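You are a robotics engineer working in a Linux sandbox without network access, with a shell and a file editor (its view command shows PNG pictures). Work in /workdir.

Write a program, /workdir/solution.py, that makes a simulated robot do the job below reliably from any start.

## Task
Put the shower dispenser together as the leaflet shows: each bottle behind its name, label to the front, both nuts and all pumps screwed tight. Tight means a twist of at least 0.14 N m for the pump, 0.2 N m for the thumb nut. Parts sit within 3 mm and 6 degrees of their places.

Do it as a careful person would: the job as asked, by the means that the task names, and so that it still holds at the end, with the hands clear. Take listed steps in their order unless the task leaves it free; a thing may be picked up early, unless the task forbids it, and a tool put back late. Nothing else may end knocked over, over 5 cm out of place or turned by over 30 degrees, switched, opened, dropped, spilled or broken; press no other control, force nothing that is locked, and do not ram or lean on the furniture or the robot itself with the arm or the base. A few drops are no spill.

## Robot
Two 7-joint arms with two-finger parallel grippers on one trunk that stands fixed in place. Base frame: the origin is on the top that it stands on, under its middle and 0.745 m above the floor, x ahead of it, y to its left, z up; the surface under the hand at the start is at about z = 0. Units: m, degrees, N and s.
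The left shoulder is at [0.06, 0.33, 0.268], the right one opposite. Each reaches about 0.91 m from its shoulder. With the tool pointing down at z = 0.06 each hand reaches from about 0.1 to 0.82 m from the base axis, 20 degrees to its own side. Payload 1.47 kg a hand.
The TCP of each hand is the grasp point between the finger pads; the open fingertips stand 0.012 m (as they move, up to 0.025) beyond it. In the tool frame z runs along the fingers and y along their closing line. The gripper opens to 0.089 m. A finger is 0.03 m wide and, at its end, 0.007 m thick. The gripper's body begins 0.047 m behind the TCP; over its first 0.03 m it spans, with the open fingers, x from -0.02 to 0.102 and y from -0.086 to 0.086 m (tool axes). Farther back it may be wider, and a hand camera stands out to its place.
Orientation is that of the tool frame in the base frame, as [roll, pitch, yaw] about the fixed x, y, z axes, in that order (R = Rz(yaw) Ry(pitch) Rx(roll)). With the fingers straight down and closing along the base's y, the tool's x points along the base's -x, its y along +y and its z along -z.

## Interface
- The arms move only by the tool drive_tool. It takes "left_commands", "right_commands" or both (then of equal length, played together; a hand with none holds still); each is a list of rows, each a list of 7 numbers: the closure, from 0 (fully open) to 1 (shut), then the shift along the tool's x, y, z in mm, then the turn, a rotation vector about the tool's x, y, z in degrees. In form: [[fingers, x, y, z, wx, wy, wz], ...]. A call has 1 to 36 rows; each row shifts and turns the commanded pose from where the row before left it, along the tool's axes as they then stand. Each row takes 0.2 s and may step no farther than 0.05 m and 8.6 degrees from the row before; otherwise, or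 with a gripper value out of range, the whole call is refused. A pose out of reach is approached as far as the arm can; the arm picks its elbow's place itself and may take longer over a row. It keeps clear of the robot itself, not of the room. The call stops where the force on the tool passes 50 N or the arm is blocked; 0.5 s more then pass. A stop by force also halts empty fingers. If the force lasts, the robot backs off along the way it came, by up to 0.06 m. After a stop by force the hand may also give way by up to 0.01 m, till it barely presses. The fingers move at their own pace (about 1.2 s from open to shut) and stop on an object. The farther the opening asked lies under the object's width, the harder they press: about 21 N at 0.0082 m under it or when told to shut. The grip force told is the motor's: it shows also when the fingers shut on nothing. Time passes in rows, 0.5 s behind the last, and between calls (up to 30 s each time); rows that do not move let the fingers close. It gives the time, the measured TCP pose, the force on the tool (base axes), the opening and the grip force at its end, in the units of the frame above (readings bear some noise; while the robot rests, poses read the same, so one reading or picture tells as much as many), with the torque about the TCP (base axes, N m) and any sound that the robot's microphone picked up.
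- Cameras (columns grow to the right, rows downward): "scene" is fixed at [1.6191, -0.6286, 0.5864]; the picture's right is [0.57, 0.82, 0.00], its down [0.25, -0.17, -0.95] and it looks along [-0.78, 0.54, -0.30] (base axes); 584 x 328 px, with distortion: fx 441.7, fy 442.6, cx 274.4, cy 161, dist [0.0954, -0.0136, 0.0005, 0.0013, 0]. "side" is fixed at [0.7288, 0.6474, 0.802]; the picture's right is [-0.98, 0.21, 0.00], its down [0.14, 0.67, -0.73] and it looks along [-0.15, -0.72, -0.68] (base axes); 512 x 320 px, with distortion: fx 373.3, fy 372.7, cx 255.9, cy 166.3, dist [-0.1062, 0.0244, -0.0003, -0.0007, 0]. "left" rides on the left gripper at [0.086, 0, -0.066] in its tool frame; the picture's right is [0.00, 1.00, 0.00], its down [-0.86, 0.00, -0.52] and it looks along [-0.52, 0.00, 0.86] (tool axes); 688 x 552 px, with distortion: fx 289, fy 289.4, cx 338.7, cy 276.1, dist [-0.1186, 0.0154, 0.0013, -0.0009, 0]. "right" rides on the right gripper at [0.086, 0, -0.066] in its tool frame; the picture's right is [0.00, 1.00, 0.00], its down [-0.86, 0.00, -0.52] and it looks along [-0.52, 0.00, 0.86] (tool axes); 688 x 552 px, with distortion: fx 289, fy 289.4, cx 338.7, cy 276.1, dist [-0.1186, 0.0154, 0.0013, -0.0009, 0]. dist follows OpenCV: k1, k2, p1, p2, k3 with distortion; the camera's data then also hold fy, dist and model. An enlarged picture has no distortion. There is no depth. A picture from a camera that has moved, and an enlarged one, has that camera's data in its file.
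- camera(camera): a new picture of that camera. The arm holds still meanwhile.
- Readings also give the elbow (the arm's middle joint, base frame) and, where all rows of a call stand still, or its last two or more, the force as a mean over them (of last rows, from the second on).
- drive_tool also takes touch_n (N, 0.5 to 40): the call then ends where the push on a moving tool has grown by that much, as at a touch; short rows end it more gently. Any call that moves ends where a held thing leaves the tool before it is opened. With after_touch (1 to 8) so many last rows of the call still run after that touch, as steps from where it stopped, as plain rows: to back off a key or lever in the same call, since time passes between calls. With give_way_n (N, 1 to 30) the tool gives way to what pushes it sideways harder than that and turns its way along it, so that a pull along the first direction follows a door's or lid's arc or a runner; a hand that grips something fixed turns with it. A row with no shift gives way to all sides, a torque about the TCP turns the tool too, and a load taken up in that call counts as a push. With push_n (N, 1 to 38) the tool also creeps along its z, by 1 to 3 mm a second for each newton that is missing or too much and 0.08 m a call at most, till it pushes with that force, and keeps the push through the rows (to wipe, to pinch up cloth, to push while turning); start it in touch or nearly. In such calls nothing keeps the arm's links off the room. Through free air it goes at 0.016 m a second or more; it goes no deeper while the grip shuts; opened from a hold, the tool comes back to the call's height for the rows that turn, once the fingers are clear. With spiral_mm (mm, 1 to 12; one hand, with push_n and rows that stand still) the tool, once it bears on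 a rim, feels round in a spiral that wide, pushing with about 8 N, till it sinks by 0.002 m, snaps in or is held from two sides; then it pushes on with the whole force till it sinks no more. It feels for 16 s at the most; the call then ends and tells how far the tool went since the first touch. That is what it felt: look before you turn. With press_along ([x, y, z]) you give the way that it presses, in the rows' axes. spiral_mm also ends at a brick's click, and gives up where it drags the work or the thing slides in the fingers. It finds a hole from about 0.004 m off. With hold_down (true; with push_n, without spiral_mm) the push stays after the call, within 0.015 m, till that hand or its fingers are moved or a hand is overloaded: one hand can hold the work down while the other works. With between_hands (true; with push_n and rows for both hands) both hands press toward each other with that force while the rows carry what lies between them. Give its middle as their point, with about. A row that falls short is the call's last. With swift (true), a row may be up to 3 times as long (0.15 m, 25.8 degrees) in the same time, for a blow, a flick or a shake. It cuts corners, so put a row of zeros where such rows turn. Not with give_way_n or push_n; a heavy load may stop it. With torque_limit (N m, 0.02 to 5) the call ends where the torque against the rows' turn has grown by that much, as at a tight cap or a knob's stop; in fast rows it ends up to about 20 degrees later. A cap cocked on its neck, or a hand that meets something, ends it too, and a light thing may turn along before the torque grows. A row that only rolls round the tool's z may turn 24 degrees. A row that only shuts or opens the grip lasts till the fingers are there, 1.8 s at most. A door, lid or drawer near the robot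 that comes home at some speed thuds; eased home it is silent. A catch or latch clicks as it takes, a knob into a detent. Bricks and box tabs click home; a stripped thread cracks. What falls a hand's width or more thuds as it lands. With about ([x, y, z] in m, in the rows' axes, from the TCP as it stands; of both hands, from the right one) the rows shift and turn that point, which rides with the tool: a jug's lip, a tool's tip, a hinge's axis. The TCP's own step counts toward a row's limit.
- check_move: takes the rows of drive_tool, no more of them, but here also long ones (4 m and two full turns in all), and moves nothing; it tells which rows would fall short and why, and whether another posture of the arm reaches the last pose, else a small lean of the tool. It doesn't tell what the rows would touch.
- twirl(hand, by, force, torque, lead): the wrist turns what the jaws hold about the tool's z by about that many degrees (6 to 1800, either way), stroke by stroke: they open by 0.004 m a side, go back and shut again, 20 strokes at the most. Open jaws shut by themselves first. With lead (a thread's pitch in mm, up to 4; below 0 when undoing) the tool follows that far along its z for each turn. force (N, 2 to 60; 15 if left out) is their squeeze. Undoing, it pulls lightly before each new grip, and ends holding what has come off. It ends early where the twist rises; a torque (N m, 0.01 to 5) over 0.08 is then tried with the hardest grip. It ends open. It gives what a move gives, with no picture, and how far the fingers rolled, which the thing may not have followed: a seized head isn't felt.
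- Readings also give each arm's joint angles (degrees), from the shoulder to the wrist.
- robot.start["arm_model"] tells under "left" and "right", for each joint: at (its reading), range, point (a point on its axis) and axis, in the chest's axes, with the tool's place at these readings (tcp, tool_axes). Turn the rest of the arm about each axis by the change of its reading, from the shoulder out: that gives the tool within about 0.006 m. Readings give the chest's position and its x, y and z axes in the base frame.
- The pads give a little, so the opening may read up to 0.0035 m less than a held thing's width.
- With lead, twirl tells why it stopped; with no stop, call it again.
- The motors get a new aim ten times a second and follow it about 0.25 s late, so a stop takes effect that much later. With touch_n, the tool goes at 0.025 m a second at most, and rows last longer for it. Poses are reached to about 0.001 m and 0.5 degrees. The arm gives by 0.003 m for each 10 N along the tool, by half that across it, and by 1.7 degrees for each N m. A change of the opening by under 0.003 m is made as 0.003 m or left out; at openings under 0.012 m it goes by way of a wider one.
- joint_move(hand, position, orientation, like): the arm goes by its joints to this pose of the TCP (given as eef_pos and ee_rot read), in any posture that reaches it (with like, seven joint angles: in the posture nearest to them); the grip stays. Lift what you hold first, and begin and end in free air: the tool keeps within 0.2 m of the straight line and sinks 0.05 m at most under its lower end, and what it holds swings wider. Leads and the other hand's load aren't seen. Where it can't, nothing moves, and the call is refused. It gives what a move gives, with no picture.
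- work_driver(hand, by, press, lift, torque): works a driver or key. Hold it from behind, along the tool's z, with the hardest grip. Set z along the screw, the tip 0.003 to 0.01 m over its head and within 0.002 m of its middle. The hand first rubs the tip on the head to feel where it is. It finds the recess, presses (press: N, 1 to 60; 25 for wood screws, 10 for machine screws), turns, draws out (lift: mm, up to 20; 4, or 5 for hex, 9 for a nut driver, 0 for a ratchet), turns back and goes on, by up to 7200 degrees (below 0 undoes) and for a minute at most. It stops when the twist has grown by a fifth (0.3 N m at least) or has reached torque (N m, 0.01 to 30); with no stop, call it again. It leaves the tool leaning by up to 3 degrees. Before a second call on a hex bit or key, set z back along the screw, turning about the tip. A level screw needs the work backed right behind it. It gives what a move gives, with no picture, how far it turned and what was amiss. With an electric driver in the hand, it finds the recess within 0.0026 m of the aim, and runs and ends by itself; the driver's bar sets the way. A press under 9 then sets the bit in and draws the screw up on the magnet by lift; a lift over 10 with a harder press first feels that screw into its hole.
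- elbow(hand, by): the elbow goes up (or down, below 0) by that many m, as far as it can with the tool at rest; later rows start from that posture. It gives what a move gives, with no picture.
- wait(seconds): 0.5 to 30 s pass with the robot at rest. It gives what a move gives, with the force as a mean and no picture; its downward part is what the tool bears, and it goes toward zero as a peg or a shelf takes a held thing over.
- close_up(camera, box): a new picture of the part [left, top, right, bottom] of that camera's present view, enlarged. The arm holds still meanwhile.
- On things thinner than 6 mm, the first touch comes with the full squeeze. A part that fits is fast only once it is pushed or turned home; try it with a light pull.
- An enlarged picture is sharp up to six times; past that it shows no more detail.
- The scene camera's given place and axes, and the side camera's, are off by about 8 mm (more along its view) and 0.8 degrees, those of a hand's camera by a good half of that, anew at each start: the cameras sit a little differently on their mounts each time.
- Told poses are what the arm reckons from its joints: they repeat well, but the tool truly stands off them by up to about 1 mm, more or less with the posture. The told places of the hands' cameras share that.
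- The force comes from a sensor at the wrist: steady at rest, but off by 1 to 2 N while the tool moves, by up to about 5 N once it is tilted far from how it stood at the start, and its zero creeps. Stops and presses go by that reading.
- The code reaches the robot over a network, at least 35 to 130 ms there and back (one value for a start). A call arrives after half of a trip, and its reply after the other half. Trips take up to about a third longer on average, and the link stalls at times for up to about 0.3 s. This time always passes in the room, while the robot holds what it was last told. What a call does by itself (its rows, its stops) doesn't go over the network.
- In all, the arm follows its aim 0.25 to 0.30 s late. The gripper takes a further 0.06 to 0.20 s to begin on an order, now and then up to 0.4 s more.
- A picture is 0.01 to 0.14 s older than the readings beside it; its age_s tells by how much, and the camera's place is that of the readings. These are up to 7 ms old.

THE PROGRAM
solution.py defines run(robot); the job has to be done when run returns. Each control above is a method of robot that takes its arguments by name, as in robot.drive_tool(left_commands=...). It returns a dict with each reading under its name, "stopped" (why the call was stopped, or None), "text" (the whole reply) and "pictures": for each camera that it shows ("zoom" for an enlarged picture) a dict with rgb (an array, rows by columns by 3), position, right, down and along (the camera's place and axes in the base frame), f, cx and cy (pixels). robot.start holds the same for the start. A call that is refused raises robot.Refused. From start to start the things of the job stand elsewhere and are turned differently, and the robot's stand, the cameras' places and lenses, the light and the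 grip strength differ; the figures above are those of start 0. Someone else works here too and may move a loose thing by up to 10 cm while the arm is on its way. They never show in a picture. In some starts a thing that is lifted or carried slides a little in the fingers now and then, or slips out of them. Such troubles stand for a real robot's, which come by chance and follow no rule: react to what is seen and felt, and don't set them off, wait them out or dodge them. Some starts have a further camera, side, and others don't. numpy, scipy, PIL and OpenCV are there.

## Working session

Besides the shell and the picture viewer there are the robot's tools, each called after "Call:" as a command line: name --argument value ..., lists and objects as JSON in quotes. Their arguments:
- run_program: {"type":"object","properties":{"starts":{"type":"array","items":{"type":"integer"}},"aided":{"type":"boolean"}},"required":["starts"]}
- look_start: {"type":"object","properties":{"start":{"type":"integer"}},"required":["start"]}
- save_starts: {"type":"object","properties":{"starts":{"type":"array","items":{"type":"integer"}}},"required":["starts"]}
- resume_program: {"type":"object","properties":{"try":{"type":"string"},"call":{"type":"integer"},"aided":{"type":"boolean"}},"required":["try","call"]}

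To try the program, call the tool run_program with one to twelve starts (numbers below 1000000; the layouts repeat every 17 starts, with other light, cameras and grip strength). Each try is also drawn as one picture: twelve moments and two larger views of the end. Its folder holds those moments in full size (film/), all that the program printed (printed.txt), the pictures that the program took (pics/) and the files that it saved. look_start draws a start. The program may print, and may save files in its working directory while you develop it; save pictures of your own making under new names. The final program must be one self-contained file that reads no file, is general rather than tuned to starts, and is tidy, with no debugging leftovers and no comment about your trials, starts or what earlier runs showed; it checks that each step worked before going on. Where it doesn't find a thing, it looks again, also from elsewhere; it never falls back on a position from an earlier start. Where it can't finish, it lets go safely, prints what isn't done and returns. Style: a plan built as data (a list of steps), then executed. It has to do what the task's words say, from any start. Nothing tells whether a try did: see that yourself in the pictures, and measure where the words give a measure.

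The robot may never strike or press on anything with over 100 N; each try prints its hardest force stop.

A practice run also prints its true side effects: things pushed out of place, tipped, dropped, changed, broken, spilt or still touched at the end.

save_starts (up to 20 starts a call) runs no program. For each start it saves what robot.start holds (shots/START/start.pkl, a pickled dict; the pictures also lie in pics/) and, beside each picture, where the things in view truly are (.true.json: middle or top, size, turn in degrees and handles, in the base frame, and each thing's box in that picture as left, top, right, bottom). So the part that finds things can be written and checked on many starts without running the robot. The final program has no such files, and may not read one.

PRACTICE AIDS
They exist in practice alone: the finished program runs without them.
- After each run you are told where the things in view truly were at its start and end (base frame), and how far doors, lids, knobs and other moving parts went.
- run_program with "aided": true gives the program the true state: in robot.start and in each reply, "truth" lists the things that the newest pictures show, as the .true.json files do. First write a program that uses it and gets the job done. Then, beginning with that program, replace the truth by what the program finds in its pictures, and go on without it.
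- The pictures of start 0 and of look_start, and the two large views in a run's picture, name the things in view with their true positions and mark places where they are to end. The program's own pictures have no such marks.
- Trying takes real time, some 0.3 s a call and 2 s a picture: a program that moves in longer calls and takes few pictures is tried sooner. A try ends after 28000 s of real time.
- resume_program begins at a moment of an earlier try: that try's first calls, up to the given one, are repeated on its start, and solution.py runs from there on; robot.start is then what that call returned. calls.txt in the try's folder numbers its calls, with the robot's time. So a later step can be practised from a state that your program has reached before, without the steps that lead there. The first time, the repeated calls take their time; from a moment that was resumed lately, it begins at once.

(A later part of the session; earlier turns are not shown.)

```bash
cd /workdir && cat src/c_space.py src/f_hands.py
```

```text
# ---------------------------------------------------------------- free space

def block(low, high, spacing=0.01):
    """Points over the faces of a box."""
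    axes = [np.linspace(a, b, max(2, int(np.ceil(abs(b - a) / spacing)) + 1)) for a, b in zip(low, high)]
    points = np.array(list(product(*axes)))
    return points[(np.isclose(points, low) | np.isclose(points, high)).any(axis=1)]


def ring(radius, z, count=24):
    angle = np.linspace(0, 2 * np.pi, count, endpoint=False)
    return np.c_[radius * np.cos(angle), radius * np.sin(angle), np.full(count, z)]


def hand_pieces(opening):
    """The fingers, their links and the hand's body, as clouds of points in the tool frame."""
    inner, tip = opening / 2, fingertip_reach(opening)
    knuckle = np.array([0, np.interp(opening, [0, 0.045, 0.089], [0.055, 0.071, 0.087]),
                        np.interp(opening, [0, 0.045, 0.089], [-0.041, -0.047, -0.069])])
    link = np.linspace([0, inner + 0.016, tip - 0.042], knuckle, 9)
    root = np.linspace([0, inner + 0.003, tip - 0.042], [0, 0.015, -0.06], 9)
    finger = [np.vstack([block((-0.016, inner, tip - 0.04), (0.016, inner + 0.007, tip)),
                         block((-0.010, inner + 0.007, tip - 0.04), (0.010, inner + 0.013, tip - 0.01))]),
              np.vstack([bar + (x, 0, 0) for bar in (link, root) for x in np.linspace(-0.011, 0.011, 5)])]
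    round_slice = np.sign(ring(1, 0, 32)) * np.abs(ring(1, 0, 32)) ** 0.6
    body = [round_slice * (np.interp(z, [-0.145, -0.047], [0.036, 0.024]), 0.051, 0) + (0, 0, z)
            for z in np.linspace(-0.145, -0.047, 8)]
    return [*finger, *[piece * (1, -1, 1) for piece in finger],
            np.vstack([*body, block((-0.02, -0.04, -0.048), (0.02, 0.04, -0.047), 0.006)])]


def hand_points(opening):
    """The outline of the hand, with its plug, camera and wrist."""
    return np.vstack([*hand_pieces(opening),
                      block((-0.056, -0.018, -0.119), (-0.033, 0.018, -0.081), 0.013),
                      block((0.074, -0.014, -0.097), (0.109, 0.014, -0.062), 0.007),
                      np.linspace((0.036, 0, -0.118), (0.08, 0, -0.087), 6),
                      ring(0.052, -0.16), ring(0.05, -0.20), ring(0.06, -0.24), ring(0.07, -0.30)])


def fingertips(opening):
    sides = [side * (opening / 2 + thickness) for side in (-1, 1) for thickness in (0, 0.007)]
    return np.array([(x, y, fingertip_reach(opening)) for x, y in product((-0.015, 0, 0.015), sides)])


class Box:
    def __init__(self, frame, low, high):
        low, high = np.array(low, float), np.array(high, float)
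        middle = frame @ pose((low + high) / 2)
        self.into, self.half = inverse(middle), (high - low) / 2
        extent = np.abs(middle[:3, :3]) @ self.half
        self.low, self.high = middle[:3, 3] - extent, middle[:3, 3] + extent

    def distance(self, points):
        beyond = np.abs(apply(self.into, points)) - self.half
        return np.linalg.norm(np.maximum(beyond, 0), axis=1) + np.minimum(beyond.max(axis=1), 0)


def clearance(points, boxes, enough=0.02):
    """The least distance from the points to the boxes, below zero where one is inside."""
    low, high = points.min(axis=0) - enough, points.max(axis=0) + enough
    near = [box for box in boxes if (box.low < high).all() and (box.high > low).all()]
    return min([enough] + [float(box.distance(points).min()) for box in near])


SOLIDS = {
    "bottle": [((-BOTTLE_HALF, -BOTTLE_HALF, 0), (BOTTLE_HALF, BOTTLE_HALF, BOTTLE_SHOULDER)),
               ((-NECK_RADIUS, -NECK_RADIUS, BOTTLE_SHOULDER), (NECK_RADIUS, NECK_RADIUS, BOTTLE_TOP))],
    "bar": [((-BAR_HALF[0], -BAR_HALF[1], 0), (BAR_HALF[0], BAR_HALF[1], BAR_THICK))],
    "nut": [((-0.011, -0.011, 0), (0.011, 0.011, NUT_HEIGHT))],
    "pump": [((-0.015, -0.015, 0), (0.015, 0.015, COLLAR_HEIGHT)),
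             ((-0.011, -0.011, COLLAR_HEIGHT), (0.011, 0.011, PUMP_TOP)),
             ((0, -0.004, 0.032), (NOZZLE_REACH, 0.004, 0.038)),
             ((-0.003, -0.003, -TUBE_LENGTH), (0.003, 0.003, 0))],
    "holder": [((-BASE_HALF[0], -BASE_HALF[1], 0), (BASE_HALF[0], BASE_HALF[1], BASE_TOP)),
               ((-POCKET_HALF, -0.101, 0), (POCKET_HALF, 0.101, POCKET_TOP)),
               *[((-POST_RADIUS, y - POST_RADIUS, 0), (POST_RADIUS, y + POST_RADIUS, POST_TOP)) for y in POST_YS],
               *[((-0.003, y - 0.003, 0), (0.003, y + 0.003, STUD_TOP)) for y in POST_YS]],
    "bar rest": [((-0.026, y - 0.007, -BAR_REST), (0.026, y + 0.007, 0)) for y in (-0.035, 0.035)],
    "rack": [((-RACK_HALF, RACK_ENDS[0], RACK_SHELF - 0.006), (RACK_HALF, RACK_ENDS[1], RACK_TOP)),
             *[((-RACK_HALF, y - 0.006 * (y > 0), 0), (RACK_HALF, y + 0.006 * (y < 0), RACK_TOP)) for y in RACK_ENDS]],
}


def solids(kind, frame):
    return [Box(frame, low, high) for low, high in SOLIDS[kind]]


def outline(kind):
    return np.vstack([block(low, high, 0.015) for low, high in SOLIDS[kind]])


# ---------------------------------------------------------------- picking up and setting down

@dataclass(frozen=True)
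class Handle:
    """How a kind of part is gripped, and the heights over its seat that matter when it is set down."""
    width: float
    play: float
    lowest: float
    lowest_aslant: float
    lined_up: float
    first_touch: float
    slack: float
    spiral_mm: float


HANDLES = {
    "bottle": Handle(2 * NECK_RADIUS, 0.026, 0.1065, 0.107, 0.050, 0.032, 0.006, 3),
    "bar": Handle(2 * BAR_HALF[0], 0.018, -0.004, 0, 0.045, 0.032, 0.008, 2),
    "nut": Handle(2 * NUT_RADIUS, 0.017, 0.003, 0.001, 0.030, 0.013, 0.0035, 3),
    "pump": Handle(2 * COLLAR_RADIUS, 0.016, 0.0035, -0.003, 0.125, 0.012, 0.003, 4),
}
ALL_ROUND = tuple(range(-180, 180, 15))
GRIP_YAWS = {"bottle": ALL_ROUND, "bar": (-90, 90), "nut": ALL_ROUND, "pump": (0, 180)}
LEANS = (0, 10, -10, 20, -20, 30, -30)

# Further places by which a lying part can be shifted, each with the width there.
SPARE_GRIPS = {
    "bottle": [((0, 0, z), 2 * BOTTLE_HALF) for z in (0.025, 0.055, 0.085)],
    "bar": [((0, y, 0.002), 2 * BAR_HALF[0]) for y in (-0.115, 0.115)],
    "pump": [((0, 0, z), 2 * TUBE_RADIUS) for z in np.arange(-0.08, -0.015, 0.01)],
}
PARKING = {"left": np.array([0.28, 0.30, 0.42]), "right": np.array([0.30, -0.42, 0.40])}
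LOOKING_HEIGHT = 0.32
EASY = 5

# Where the hand passes, as steps back along the fingers and up from its grip.
WAY_IN = ((0, 0), (0.02, 0), (0.05, 0), (0.075, 0), (0.075, 0.05))
PICK_PATH = (*WAY_IN, (0, 0.03), (0, 0.06), (0, 0.1))
SHIFT_PATH = (*WAY_IN, (0.025, 0.03), (0.025, 0.06))
PLACE_PATH = ((0, 0), (0, 0.03), (0.06, 0))


def hold_of(kind, yaw, lean=0.0, aslant=False):
    """The tool's pose in the frame of the part that it holds."""
    handle, angle = HANDLES[kind], np.radians(lean)
    height = (handle.lowest_aslant if aslant else handle.lowest) + 0.008 * np.cos(angle) + 0.015 * abs(np.sin(angle))
    return tool_pose((0, 0, height), yaw, (0, lean, 0)) @ pose((0, 0, 0.008 - fingertip_reach(handle.width)))


def holds_of(part, shifting):
    """Ways to hold a part as it rests: how awkward each is, the hold, and the width between the fingers."""
    kind, width = part.kind, HANDLES[part.kind].width
    if not fallen(part):
        for yaw, lean in product(GRIP_YAWS[kind], LEANS):
            yield abs(lean) / 7 + (yaw / 50) ** 2 * (kind == "bottle"), hold_of(kind, yaw, lean), width
    elif overturned(part):
        for yaw, lean in product(ALL_ROUND, LEANS if shifting else (60,)):
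            yield 0, upside_down(NUT_HEIGHT) @ hold_of(kind, yaw, lean, aslant=True), width
    else:
        for roll, slant, side in product((0, 20, -20), (30, 45, 60, 75, 90), (0, 1)):
            hold = hold_of(kind, bearing(part.frame[2]) + roll + 180 * side, slant * (2 * side - 1), aslant=True)
            yield abs(roll) / 12 + (kind == "nut" and slant == 45), hold, width
    if shifting:
        yield from pinches(part) if kind == "nut" else spare_holds(part)


def spare_holds(part):
    """Holds that are good only for shifting a long part out of a tight place."""
    kind, into = part.kind, inverse(part.frame)
    lengthwise = part.frame[:3, 1 if kind == "bar" else 2]
    if abs(lengthwise[2]) < (0.65 if kind == "pump" else 0.4):
        rolls = (0,) if kind == "bottle" else (0, 8, -8, 16, -16)
        for (point, width), turn, lean, roll in product(SPARE_GRIPS[kind], (0, 180), range(-35, 36, 5), rolls):
            tool = tool_pose(apply(part.frame, point), bearing(lengthwise) + turn, (roll, lean, 0))
            awkward = 1 + 15 * norm(np.subtract(point, HEARTS[kind])) + abs(roll) / 12 + abs(lean) / 40
            yield awkward, into @ backed(tool, fingertip_reach(width) - 0.006), width


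def pinches(nut):
    """Holds for shifting a nut. The leading corners of the pads reach close to a wall, and a little way under a shelf."""
    body = apply(nut.frame, np.vstack(SHAPES["nut"].pieces))
    for turn, lean, aside in product(ALL_ROUND, (-40, -32, -24, -12, -1, 1, 12, 24, 32), (0, 0.007, 0.013, 0.018)):
        tool = tool_pose(heart(nut), bearing(nut.frame[:3, 2]) + turn, (0, lean, 0))
        across = apply(inverse(tool), body)[:, 1]
        width, askew = np.ptp(across), abs(np.sin(np.radians(2 * turn))) * (not nut_on_end(nut))
        tool = tool @ pose((-np.sign(lean) * aside - 0.006 * np.tan(np.radians(lean)), across.min() + width / 2, 0))
        awkward = 1 + 3 * askew + abs(lean) / 40 + (aside / 0.006) ** 2
        yield awkward, inverse(nut.frame) @ backed(tool, fingertip_reach(width) - 0.006), round(width, 3)


def off_the_floor(part, hold, width):
    """The hold, raised as far as the fingertips need to clear what the part lies on."""
    floor = max(underside(part.kind, part.frame), 0)
    if not fallen(part):
        floor = min(floor, BOARD_TOP)
    tips = apply(part.frame @ hold, fingertips(width))
    return inverse(part.frame) @ raised(part.frame @ hold, max(0, floor + 0.001 - tips[:, 2].min()))


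@cache
def hand_above_tips(opening):
    points = hand_points(opening)
    return points[points[:, 2] < fingertip_reach(opening) - 0.012]


def backed(tool, distance):
    return tool @ pose((0, 0, -distance))


@dataclass
class Grasp:
    part: Part
    arm: Arm
    hold: np.ndarray
    width: float
    goal: np.ndarray
    cost: float
    origin: np.ndarray = None

    @property
    def place(self):
        return self.goal @ self.hold

    @property
    def firm(self):
        return max(self.width - 0.005, 0.001) < self.arm.opening < self.width + 0.005

    @property
    def opening(self):
        return self.width + HANDLES[self.part.kind].play


class Hands:
    """The two arms; one works while the other is parked."""

    def __init__(self, link, bench):
        self.bench = bench
        self.arms = [Arm(link, "right"), Arm(link, "left")]
        self.grasp, self.failed_picks = None, []

    def use(self, arm):
        for other in self.arms:
            if other is not arm:
                self.park(other)

    def park(self, arm):
        spot = PARKING[arm.name]
        if norm(arm.position - spot) > 0.02:
            self.travel(arm, tool_pose(spot, arm.azimuth(spot)))

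    def nearest(self, spot):
        """The arm that reaches this spot at ease, by preference the one already at work."""
        return max(self.arms, key=lambda arm: min(arm.spare_reach(tool_pose(spot, 0)), 0.05)
                   + 0.2 * min(arm.side * spot[1], -0.05) - 0.01 * norm(arm.position - spot))

    def own_body(self, arm, parked=False):
        """Rough boxes round the trunk and the other hand."""
        other = next(other for other in self.arms if other is not arm)
        tool = tool_pose(PARKING[other.name], other.azimuth(PARKING[other.name])) if parked else other.tool
        return [Box(np.eye(4), (-0.1, -0.05, 0), (0.125, 0.05, 0.6)), Box(tool, (-0.07, -0.1, -0.5), (0.12, 0.1, 0.03))]

    def obstacles(self, arm, without=None, parked=False):
        return self.bench.obstacles(without) + self.own_body(arm, parked)

    def travel(self, arm, target):
        """Rise enough to clear everything, cross over and come down. Far or sharply turning moves
        go by the joints, which keeps the elbow up; with a load, only the turning ones do."""
        points, load = hand_points(max(arm.opening, FULL_OPENING * (1 - arm.closure))), self.grasp
        if load:
            points = np.vstack([points, apply(inverse(load.hold), outline(load.part.kind))])
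        things, body = self.bench.obstacles(load and load.part), self.own_body(arm)
        start, best = arm.aim, (-np.inf, 0, [])
        by_joints = max(leant(start), leant(target)) > 35 and norm(turn_of(inverse(start) @ target)) > 20
        by_joints |= not load and (arm.strayed or norm((target - start)[:2, 3]) > 0.15)
        lowest = min(start[2, 3], target[2, 3], 0.36)
        if by_joints:
            lowest = 0.36 if load and load.part.kind != "nut" else LOOKING_HEIGHT
        for height in np.arange(lowest, 0.40, 0.015):
            first, last = (arm.within_reach(raised(tool, max(0, height - tool[2, 3]))) for tool in (start, target))
            legs = [first, *arm.detour(first, last), last]
            passing = [apply(tool, points) for tool in arm.sweep(legs[1:], first) or [last]]
            room, elbow_room = (min(clearance(cloud, boxes, 0.015) for cloud in passing) for boxes in (things, body))
            # The arm keeps clear of the robot by itself, so that counts for less.
            if room + elbow_room / 10 > best[0] + 0.001:
                best = (room + elbow_room / 10, room, legs)
            if min(room, elbow_room) > 0.014:
                break
        _, room, legs = best
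        if room < 0:
            raise Setback(f"the {arm.name} hand finds no free way")
        pace = {"speed": 0.15} if load else {"speed": 0.3, "brisk": True}
        if not by_joints:
            arm.move(*legs, *[target] * bool(load), **pace)
        else:
            try:
                arm.move(legs[0], **pace)
            except Setback:
                if load or arm.position[2] < 0.28:
                    raise
            if load:
                arm.swing(arm.within_reach(tool_pose(legs[-1][:3, 3], tool_yaw(legs[-1]))))
            arm.swing(legs[-1])
        if not arm.stands_at(target):
            arm.move(target, speed=0.15 if load else 0.2)

    def look_around(self, centre, arm=None, back=0.07, zoom=1):
        """Views of a spot from four sides, from above everything."""
        spot = np.r_[centre[:2], LOOKING_HEIGHT]
        arm, views = arm or self.nearest(spot), []
        for turn in np.array([-135, -45, 45, 135]) * (-1 if arm.wrist_turn(arm.aim) > 0 else 1):
            stand = apply(upright(spot, arm.azimuth(spot) + turn), (back, 0, 0))
            views += self.look_from([(arm, arm.within_reach(tool_pose(stand, arm.azimuth(stand) + turn)))], centre, zoom)
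        return views

    def look_from(self, stands, at, zoom):
        """The view, as a list, from the first of these arms and poses that is free and in reach."""
        for arm, tool in stands:
            points = apply(tool, hand_points(FULL_OPENING))
            if arm.reaches(tool) and clearance(points, self.obstacles(arm, parked=True)) > 0.012:
                self.use(arm)
                arm.set_opening(FULL_OPENING)
                self.travel(arm, tool)
                return [arm.look(at, zoom)]
        return []

    def look_at_front(self, frame, eye, leans, zoom=1):
        """The view, as a list, of a frame's origin from a place in front of it."""
        eye = apply(frame, eye)
        arms = sorted(self.arms, key=lambda arm: -arm.side * frame[1, 3])
        return self.look_from([(arm, tool_pose(eye, heading(frame) + turn, (0, lean, 0)) @ pose(-CAMERA))
                               for lean, turn, arm in product(leans, (0, 35, -35), arms)], frame[:3, 3], zoom)

    def look_under(self, centre, zoom=1):
        """Views of a spot from low down on either side of the rack."""
        sides = [upright(centre, heading(self.bench.rack.frame) + turn) for turn in (-160, 160, 20, -20)]
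        return [view for side in sides for view in self.look_at_front(side, (0.28, 0, 0.255), (0, -20), zoom)]

    def options(self, part, goals, shifting_holds):
        """Each grasp that has both the part and one of the goals in reach."""
        lying, righting = fallen(part), fallen(part) and not shifting_holds
        turns = range(0, 360, 30) if righting else (0, 180) if part.kind == "bar" else (0,)
        for (awkward, hold, width), arm in product(shifting_holds or holds_of(part, shifting=False), self.arms):
            hold, setting = off_the_floor(part, hold, width), np.eye(4)
            pick = part.frame @ hold
            if leant(pick) > 66 or not (arm.reaches(pick) and arm.reaches(raised(pick, 0.15))):
                continue
            if righting and overturned(part):
                # One hold cannot turn a nut right over, so it is first laid on its side.
                setting = resting("nut", tool_pose((0, 0, 0), 0, (0, -30, 0)) @ inverse(hold))
            awkward += 4 * max(0, -arm.side * pick[1, 3]) + 3 * sum(
                other is arm and np.abs(failed - pick).max() < 0.3 for other, failed in self.failed_picks)
            for (rank, goal), turn in product(enumerate(goals), turns):
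                if part.kind == "nut" and not lying and not shifting_holds:
                    goal = upright(goal[:3, 3], arm.azimuth(goal[:3, 3]) - tool_yaw(hold))
                grasp = Grasp(part, arm, hold, width, goal @ pose(turn=(0, 0, turn)) @ setting, awkward + 0.1 * rank)
                place = grasp.place
                if leant(place) < 66 and arm.reaches(place) and arm.reaches(raised(place, 0.13)):
                    spare = min(map(arm.spare_reach, (pick, raised(pick, 0.15), place, raised(place, 0.13))))
                    grasp.cost += 60 * max(0, (0.06 if righting else 0.02) - spare)
                    grasp.cost += abs(wrap(tool_yaw(place) - tool_yaw(pick))) / 180
                    for tool in (pick, place):
                        grasp.cost += (arm.wrist_turn(tool) / 170) ** 2 + lying * (leant(tool) / 50) ** 2
                        # Reaching far outward swings the shoulder's housing toward the leaflet.
                        grasp.cost += max(0, arm.side * bearing(arm.wrist(tool)) - 25) / 10
                    yield grasp

    def best_grasp(self, part, goals, shifting_holds=(), limit=np.inf):
        """The least awkward grasp that leaves hand and arm room where the part is and where it goes, or None."""
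        boxes = {arm: self.obstacles(arm, part, parked=True) for arm in self.arms}
        best, rooms = None, {}

        def room_along(grasp, tool, path):
            arm, key = grasp.arm, (grasp.arm, tool.tobytes())
            if key not in rooms:
                rooms[key] = clearance(arm.forearm_points(tool), boxes[arm], 0.012) if fallen(part) else 0.012
                for back, up in path:
                    if rooms[key] > 0.002:
                        points = apply(raised(backed(tool, back), up), hand_above_tips(grasp.opening))
                        rooms[key] = clearance(points, boxes[arm], rooms[key])
            return rooms[key]

        for grasp in sorted(self.options(part, goals, shifting_holds), key=lambda grasp: grasp.cost):
            if grasp.cost >= limit:
                break
            pick = part.frame @ grasp.hold
            room = room_along(grasp, pick, SHIFT_PATH if shifting_holds else PICK_PATH)
            if room > 0.002:
                room = min(room, room_along(grasp, grasp.place, PLACE_PATH))
                stubbed = clearance(apply(pick, fingertips(grasp.opening)), boxes[grasp.arm]) < -0.001
                grasp.cost += (0.012 - room) * 400 + 12 * stubbed
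            if room > 0.002 and grasp.cost < limit:
                best, limit = grasp, grasp.cost
        return best

    def shifting_grasp(self, part, limit):
        """A grasp that shifts the part to where its next move is less awkward than the limit, or toward there."""
        def usable(way):
            hold = way[1]
            return self.best_grasp(part, [backed(part.frame @ hold, 0.025) @ inverse(hold)], [way])

        holds = list(islice(filter(usable, sorted(holds_of(part, shifting=True), key=lambda way: way[0])), 100))
        if not holds:
            return None
        rests, places, better = part.frame, self.bench.resting_places(part), []
        for frame in places:
            part.frame = frame
            trial = self.best_grasp(part, self.bench.next_places(part)[:2], limit=limit)
            better += [(trial.cost, frame)] if trial else []
            if sum(cost < EASY - 1 for cost, _ in better) == 8:
                break
        part.frame = rests
        if not better:
            return None
        goals = [frame for _, frame in sorted(better, key=lambda place: place[0])[:12]]

        def way_left(frame):
            return norm((frame - goals[0])[:2, 3])

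        halfway = sorted((frame for frame in places if way_left(frame) < way_left(rests) - 0.08), key=way_left)
        return self.best_grasp(part, goals, holds) or self.best_grasp(part, halfway[::len(halfway) // 60 + 1], holds)

    def take(self, grasp):
        """Pick the part up from where it is seen to be just before."""
        part, arm, expected = grasp.part, grasp.arm, grasp.part.frame
        self.failed_picks.append((arm, part.frame @ grasp.hold))
        self.use(arm)
        arm.set_opening(grasp.opening)
        self.travel(arm, backed(part.frame @ grasp.hold, 0.075))
        match = self.bench.recheck(part, [arm.look()])
        if norm(part.frame[:3, 3] - expected[:3, 3]) > 0.008 or match < (0.62 if part.last_seen is None else 0.35):
            self.bench.lose(part)
            raise Setback(f"the {part.name} is not where it was seen")
        pick = part.frame @ grasp.hold
        arm.move(backed(pick, 0.07))
        unloaded = arm.read("contact_force")[2]
        if arm.approach(pick, touch=5) and norm(arm.position - pick[:3, 3]) > 0.005:
            self.bench.lose(part)
            raise Setback(f"the fingers met something on the way to the {part.name}")
        arm.grip()
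        if not grasp.firm:
            self.bench.lose(part)
            raise Setback(f"the fingers did not close on the {part.name}")
        across = apply(inverse(arm.tool), heart(part))[1]
        grasp.origin, grasp.hold = part.frame, inverse(part.frame) @ arm.tool @ pose((0, across, 0))
        if part.kind in THREADS and not fallen(part) and part.frame[2, 3] > BOARD_TOP + POST_TOP:
            self.free_from_thread(grasp, unloaded)
        self.grasp = grasp
        self.bench.fitted.discard(part)

    def free_from_thread(self, grasp, unloaded):
        """A part that has caught on its thread comes off only when it is turned back to the start and then pulled."""
        arm, axis = grasp.arm, pose(grasp.part.frame[:3, 3])
        arm.drive(arm.rows_through([axis @ pose(turn=(0, 0, 24)) @ inverse(axis) @ arm.aim], 0.02, 15), torque_limit=0.1)
        arm.drive(arm.rows_through([raised(arm.aim, 0.01)], 0.002, 15) + [np.zeros(6)] * 3)
        if arm.read("contact_force")[2] < unloaded - 2:
            arm.move(raised(arm.aim, -0.01), speed=0.02)
            self.bench.lose(grasp.part)
            raise Setback(f"{grasp.part.name} does not come off its thread")

    def keep_hold(self):
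        """Make sure that the load is still in the fingers, and note where it is."""
        grasp = self.grasp
        grasp.part.frame = grasp.arm.tool @ inverse(grasp.hold)
        if not grasp.firm:
            raise Setback(f"the {grasp.part.name} slipped out of the fingers")

    def draw_out(self):
        """Draw the load sideways from under whatever would be in the way of lifting the hand or the load."""
        grasp, arm = self.grasp, self.grasp.arm
        boxes, heights = self.bench.obstacles(grasp.part), np.arange(0, 0.15, 0.015)
        hand = np.vstack([apply(raised(arm.aim, height), hand_above_tips(grasp.width)) for height in heights])
        load = np.vstack([apply(raised(grasp.part.frame, height), outline(grasp.part.kind)) for height in heights[2:]])
        shifts = np.vstack([np.zeros(3), *[ring(radius, 0.002, 12) for radius in (0.01, 0.02, 0.03, 0.04)]])
        for swept, shift in product((np.vstack([hand, load]), hand), shifts):
            if clearance(swept + shift, boxes) > 0.002:
                arm.approach(pose(shift) @ arm.aim, touch=5)
                return
        if arm.approach(raised(arm.aim, 0.12), touch=8):
            raise Setback(f"the {grasp.part.name} cannot be lifted from where it lies")

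    def carry(self):
        """Lift the load clear and bring it over its goal."""
        grasp = self.grasp
        arm, kind = grasp.arm, grasp.part.kind
        standing_pump = kind == "pump" and not fallen(grasp.part)
        if fallen(grasp.part) or kind == "nut":
            self.draw_out()
        arm.move(raised(arm.aim, TUBE_LENGTH + 0.015 if standing_pump else 0.03), speed=0.08)
        self.keep_hold()
        self.travel(arm, raised(grasp.place, HANDLES[kind].lined_up))

    def look_at_load(self):
        """See how the load now sits in the fingers; returns the view."""
        grasp = self.grasp
        self.keep_hold()
        view = grasp.arm.look()
        self.bench.in_fingers(grasp.part, view, grasp.arm.tool)
        grasp.hold = inverse(grasp.part.frame) @ grasp.arm.tool
        return view

    def thread_tube(self, height):
        """Feel a pump's tube into the opening under it, then let the collar down to this height over its seat."""
        grasp, arm = self.grasp, self.grasp.arm
        for aside in ((0, 0), (0.006, 0), (-0.006, 0), (0, 0.006), (0, -0.006), (0.012, 0), (-0.012, 0)):
            place = pose(upright((0, 0, 0), tool_yaw(grasp.place))[:3, :2] @ aside) @ grasp.place
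            arm.move(raised(place, TUBE_LENGTH + 0.014), speed=0.08)
            touched = (arm.approach(raised(place, TUBE_LENGTH - 0.008), touch=2)
                       or arm.approach(raised(grasp.place, height), touch=5))
            self.keep_hold()
            if not touched:
                return
            arm.move(raised(arm.aim, 0.008))
        raise Setback(f"the tube of {grasp.part.name} does not go in")

    def lower(self, feel=True):
        """Set the load down by touch; tells whether it reached its goal."""
        grasp, arm = self.grasp, self.grasp.arm
        handle = HANDLES[grasp.part.kind]
        arm.move(raised(grasp.place, handle.first_touch), speed=0.08)
        arm.approach(raised(grasp.place, -0.004), touch=3, speed=0.015)
        self.keep_hold()
        if feel and arm.position[2] - grasp.place[2, 3] > handle.slack:
            downward = arm.aim[:3, :3].T @ -UP
            arm.drive([np.zeros(6)] * 3, push_n=4, spiral_mm=handle.spiral_mm, press_along=downward.tolist())
            self.keep_hold()
        return arm.position[2] - grasp.place[2, 3] < handle.slack

    def push_with_tube(self):
        """Bring the held pump to its goal, push its tube gently ahead from there, and draw it back."""
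        grasp, arm = self.grasp, self.grasp.arm
        self.carry()
        self.look_at_load()
        arm.approach(grasp.place, touch=3)
        start = arm.aim
        arm.approach(push_from(grasp.goal) @ start, touch=4, speed=0.015)
        arm.move(start, speed=0.05)
        self.keep_hold()

    def release(self):
        grasp, arm = self.grasp, self.grasp.arm
        grasp.part.frame, self.grasp, self.failed_picks = grasp.goal, None, []
        arm.grip(grasp.width + 0.012)
        arm.move(backed(arm.aim, 0.06))

    def set_aside(self, goal):
        """Bring the load to a plain standing place and leave it there."""
        grasp = self.grasp
        grasp.goal = goal
        self.carry()
        self.look_at_load()
        if grasp.part.kind == "pump" and tilt(goal) < 25:
            self.thread_tube(0.016)
        self.lower(feel=False)
        self.release()
        self.bench.lose(grasp.part)

    def let_go(self):
        """After a setback: put a load back, open the fingers and draw back."""
        grasp = self.grasp
        if grasp and grasp.firm:
            try:
                self.set_aside(grasp.origin if tilt(grasp.origin) < 25 else grasp.goal)
            except Setback:
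                if self.grasp and grasp.firm:
                    grasp.arm.approach(raised(grasp.arm.aim, -grasp.arm.position[2]), touch=3)
        if self.grasp:
            self.bench.lose(grasp.part, grasp.arm.tool @ inverse(grasp.hold))
            self.grasp = None
        for arm in self.arms:
            if arm.closure > 0.9:
                arm.grip(arm.opening + 0.014)
            if arm.position[2] < 0.25:
                arm.drive(arm.rows_through([arm.within_reach(backed(arm.aim, 0.06))], 0.08, 30))
```

```bash
cd /workdir && cat src/g_job.py
```

```text
# ---------------------------------------------------------------- the job

STROKE = 270


class Job:
    def __init__(self, robot):
        self.link = Link(robot)
        self.bench = Bench()
        self.hands = Hands(self.link, self.bench)
        self.views = [View(robot.start["pictures"][arm.name], arm) for arm in self.hands.arms
                      if arm.name in robot.start["pictures"]]
        self.overviews = cycle([(0.45, 0.0), (0.45, -0.25), (0.45, 0.25)])

    def find_holder(self):
        """Find the holder, and let both cameras learn their true places from it."""
        bench = self.bench
        views, self.views = self.views or self.hands.look_around(next(self.overviews)), []
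        for view in views:
            view.lens.board = Lens().board * np.percentile(view.rgb[view.clear > 0], 65) / 125
            view.renew()
        bench.holder.frame = bench.spot_holder(views)
        if bench.holder.frame is None:
            raise Setback("the holder is not in sight")
        views = []
        for arm in self.hands.arms:
            views += self.hands.look_around(bench.holder.frame[:3, 3] + (0, 0.05 * arm.side, 0), arm, back=0.02)
        if not bench.calibrate(views):
            raise Setback("the holder and its name plates are not seen clearly")
        self.views = views

    def find_parts(self):
        bench = self.bench
        for part in bench.parts.values():
            part.frame = None
        for names, side in ((PUMPS, 1), (BOTTLES, -1)):
            group = [bench.parts[name] for name in names]
            spots = [part.frame[:3, 3] for part in group if bench.find(part, self.views)]
            views = self.hands.look_around(np.mean(spots or [apply(bench.holder.frame, (0, 0.25 * side, 0))], axis=0))
            self.views += views
            for part in group:
                part.frame = None
            for part in group:
                bench.find(part, views)
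        for part in bench.parts.values():
            if part.frame is None and not bench.find(part, self.views):
                self.search(part)
            elif part.kind == "bottle":
                self.find_label(part, self.views)
        bench.settle(self.views)

    def find_label(self, bottle, views):
        """Look at the faces of a standing bottle that are in doubt, until it is clear which one bears the label."""
        for _ in range(4):
            if self.bench.turn_to_label(bottle, views):
                return
            views = views + self.hands.look_at_front(bottle.frame, (0.11, 0, 0.27), (0, 20, 35))
        raise Setback(f"the label of the {bottle.name} is not to be found")

    def search(self, part):
        """Look for a part round where it was last, then over the whole board; returns the wide views that show it."""
        bench, hands = self.bench, self.hands
        if part.frame is not None:
            bench.lose(part)
        hints, looks = [], [(hands.look_around, apply(bench.holder.frame, (0.05, y, 0))) for y in (0, -0.25, 0.25)]
        if part.kind == "nut" and bench.rack.frame is not None:
            looks.insert(0, (hands.look_under, bench.rack.frame[:3, 3]))
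        if part.last_seen is not None:
            hints = [part.last_seen, bench.goal(part)]
            looks.insert(0, (hands.look_around, part.last_seen[:3, 3]))
        for look, centre in looks:
            views = look(centre)
            if not bench.find(part, views, hints, any_rest=True):
                continue
            zoom = ZOOMS[part.kind]
            if zoom > 1 or norm((heart(part) - centre)[:2]) > 0.06:
                closer = (hands.look_under(heart(part), zoom) if bench.under_rack(part)
                          else hands.look_around(heart(part), back=0.1, zoom=zoom))
                if not bench.find(part, closer, [part.frame], any_rest=True, sure=0.95):
                    continue
                views += closer if zoom == 1 else []
            if part.kind == "bottle" and not fallen(part):
                try:
                    self.find_label(part, views)
                except Setback:
                    bench.lose(part)
                    raise
            return views
        raise Setback(f"the {part.name} is not to be found")

    def push_out(self, nut):
        """Borrow the nearest pump, and push a nut that no finger reaches out from under the rack with its tube."""
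        bench, hands = self.bench, self.hands
        pump = min((bench.parts[name] for name in PUMPS), key=lambda pump: norm(pump.home[:3, 3] - heart(nut)))
        if pump.frame is None:
            self.search(pump)
        grasp = hands.best_grasp(pump, bench.pushing_places(pump, nut))
        if not grasp:
            raise Setback(f"no hand can bring a tube under the rack to {nut.name}")
        hands.take(grasp)
        hands.push_with_tube()
        hands.set_aside(pump.home)
        self.search(pump)

    def grasp_for_goal(self, part):
        """A grasp that takes the part to its goal. If it is hemmed in or has fallen, it is first shifted or stood up."""
        bench, hands = self.bench, self.hands
        for _ in range(7):
            grasp = hands.best_grasp(part, bench.next_places(part))
            if grasp and not fallen(part):
                return grasp
            if not grasp or grasp.cost > EASY:
                grasp = hands.shifting_grasp(part, grasp.cost - 2 if grasp else np.inf) or grasp
            if grasp:
                hands.take(grasp)
                hands.set_aside(grasp.goal)
            elif bench.under_rack(part):
                self.push_out(part)
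            else:
                break
            self.search(part)
        bench.lose(part)
        raise Setback(f"no hand can get the {part.name} to its place")

    def fit_part(self, name):
        """Bring a part to its place: a bottle into its pocket, the bar, a nut or a pump onto its thread."""
        bench, hands, part = self.bench, self.hands, self.bench.parts[name]
        if bench.holder_in_doubt:
            bench.regain_holder(hands.look_around(bench.holder.frame[:3, 3]))
        if part.frame is None:
            for other in bench.disturbed(part, self.search(part)):
                self.search(other)
        if not bench.in_place(part):
            grasp, part.screwed = self.grasp_for_goal(part), 0.0
            hands.take(grasp)
            hands.carry()
            self.seat(grasp)
            hands.release()
            self.check(part, grasp.arm, bench.in_place)
        bench.fitted.add(part)

    def seat(self, grasp):
        """Line the load up with its place, by sight, and set it down there."""
        bench, hands, part = self.bench, self.hands, grasp.part
        turn = pose(turn=(0, 0, heading(inverse(bench.goal(part)) @ grasp.goal)))
        for _ in range(3):
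            bench.follow_holder([hands.look_at_load()])
            grasp.goal = bench.goal(part) @ turn
            if part.kind == "pump":
                if grasp.arm.position[2] - grasp.place[2, 3] > TUBE_LENGTH:
                    hands.thread_tube(0.04)
                bench.follow_neck(part, hands.look_at_load())
                grasp.goal = bench.goal(part)
            if hands.lower():
                return
            grasp.arm.move(raised(grasp.arm.aim, 0.025), speed=0.08)
        raise Setback(f"the {part.name} does not go down on its seat")

    def check(self, part, arm, as_it_should):
        """Look at a part from just above it and, if that leaves a doubt, from all sides."""
        bench, view = self.bench, arm.look()
        bench.follow_holder([view])
        spread = (0.003, 0.003, 0.002, 0, 0, 0 if part.kind == "nut" else 3)
        if bench.recheck(part, [view], spread) < 0.5 or not as_it_should(part):
            self.search(part)
        if not as_it_should(part):
            raise Setback(f"the {part.name} does not sit as it should")

    def screw(self, name):
        """Turn a nut or a pump down its thread, stroke by stroke, and tighten it."""
        part = self.bench.parts[name]
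        self.fit_part(name)
        thread, arm = THREADS[part.kind], self.hands.nearest(part.frame[:3, 3])
        self.hover(arm, part)
        if self.bench.recheck(part, [arm.look()], (0.002, 0.002, 0.0003, 0, 0, 3 * (part.kind == "pump"))) < 0.4:
            self.search(part)
            self.fit_part(name)
            self.hover(arm, part)
        snug = False
        while part.screwed < thread.travel + 400:
            room = self.grip_for_stroke(arm, part)
            if not snug:
                fast = int(np.clip(thread.travel - 60 - part.screwed, 0, room) // 18)
                snug = self.twist(arm, part, [18] * fast + [4] * int((room - 18 * fast) // 4), torque_limit=0.12)
            elif self.twist(arm, part, [1.5] * 36, torque_limit=thread.twist):
                # The wrist swings back a little where it stops; the fingers slip before this pull can do harm.
                self.twist(arm, part, [3] * (thread.last_pull // 3))
                break
            else:
                snug = False
        else:
            raise Setback(f"{name} does not come tight")
        arm.grip(HANDLES[part.kind].width + 0.012)
        arm.move(raised(arm.aim, 0.06))
        self.check(part, arm, self.bench.screwed_down)
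        self.bench.fitted.add(part)

    def hover(self, arm, part):
        self.hands.use(arm)
        arm.set_opening(HANDLES[part.kind].width + 0.012)
        self.hands.travel(arm, raised(self.stroke_start(arm, part)[0], 0.055))

    def stroke_start(self, arm, part):
        """The grip on a threaded part that has the wrist far back and spares a nozzle, and its yaw."""
        yaw = arm.azimuth(part.frame[:3, 3]) + STROKE / 2
        if part.kind == "pump":
            yaw = min(yaw, heading(part.frame) + 15 + 180 * np.floor((yaw + 15 - heading(part.frame)) / 180))
        return upright(part.frame[:3, 3], 0) @ hold_of(part.kind, yaw), yaw

    def grip_for_stroke(self, arm, part):
        """Take a fresh grip on a threaded part; gives the turn that the wrist then has room for."""
        width, (tool, yaw) = HANDLES[part.kind].width, self.stroke_start(arm, part)
        hovering = arm.position[2] - tool[2, 3] > 0.02
        if not hovering:
            arm.grip(width + 0.012)
        if part.kind == "nut" and not hovering:
            arm.move(tool, brisk=True)
        else:
            arm.move(raised(arm.aim, 0 if hovering else 0.042), raised(tool, 0.042), brisk=True)
            if arm.approach(tool, touch=5):
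                raise Setback(f"the fingers met something beside {part.name}")
        arm.grip()
        if abs(arm.opening - width) > 0.005:
            self.bench.lose(part)
            raise Setback(f"the fingers did not close on {part.name}")
        return yaw - arm.azimuth(part.frame[:3, 3]) + STROKE / 2

    def twist(self, arm, part, steps, **options):
        """Turn the gripped part clockwise, following its thread down; tells whether the twist stopped that."""
        thread, yaw = THREADS[part.kind], arm.yaw
        left = max(0, thread.travel - part.screwed)
        sinking = np.diff(np.minimum(np.cumsum([0, *steps]), left)) / 360 * thread.pitch
        stopped = arm.drive([np.array([0, 0, down, 0, 0, step]) for down, step in zip(sinking, steps)], **options)
        turn = yaw - arm.yaw
        part.frame = part.frame @ pose((0, 0, -min(turn, left) / 360 * thread.pitch), (0, 0, -turn))
        part.screwed += turn
        return stopped is not None

    def inspect(self):
        """Look the finished work over from all sides."""
        bench = self.bench
        views = self.hands.look_around(bench.holder.frame[:3, 3], back=0.04)
        bench.follow_holder(views)
        matches = fit(views, dict.fromkeys(bench.parts.values(), (0.003, 0.003, 0.002, 0, 0, 3)), bench.known)
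        amiss = [part.name for part, match in matches.items()
                 if match < 0.35 or not (bench.screwed_down if part.kind in THREADS else bench.in_place)(part)]
        if amiss:
            raise Setback("not seen in place: " + ", ".join(amiss))

    def clear_hands(self):
        for arm in self.hands.arms:
            self.hands.park(arm)


PLAN = [("find the holder", Job.find_holder), ("find the parts", Job.find_parts)]
PLAN += [(f"stand the {name} behind its name", Job.fit_part, name) for name in BOTTLES]
PLAN += [("lay the locking bar over the necks", Job.fit_part, "locking bar")]
PLAN += [step for name in NUTS + PUMPS
         for step in ((f"set {name} on its thread", Job.fit_part, name), (f"screw {name} tight", Job.screw, name))]
PLAN += [("look the work over", Job.inspect), ("clear the hands", Job.clear_hands)]
ATTEMPTS = 8


def carry_out(job, title, action, *arguments):
    """Try a step until it works; tells whether it did."""
    for _ in range(ATTEMPTS):
        try:
            action(job, *arguments)
            return True
        except Setback as setback:
            print(f"{title}: {setback}")
        with suppress(Setback):
            job.hands.let_go()
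    return False


def run(robot):
    job = Job(robot)
    for number, step in enumerate(PLAN):
        if not carry_out(job, *step):
            with suppress(Setback):
                job.clear_hands()
            print("Not done:", "; ".join(step[0] for step in PLAN[number:]))
            return
    print("The dispenser is put together.")
```

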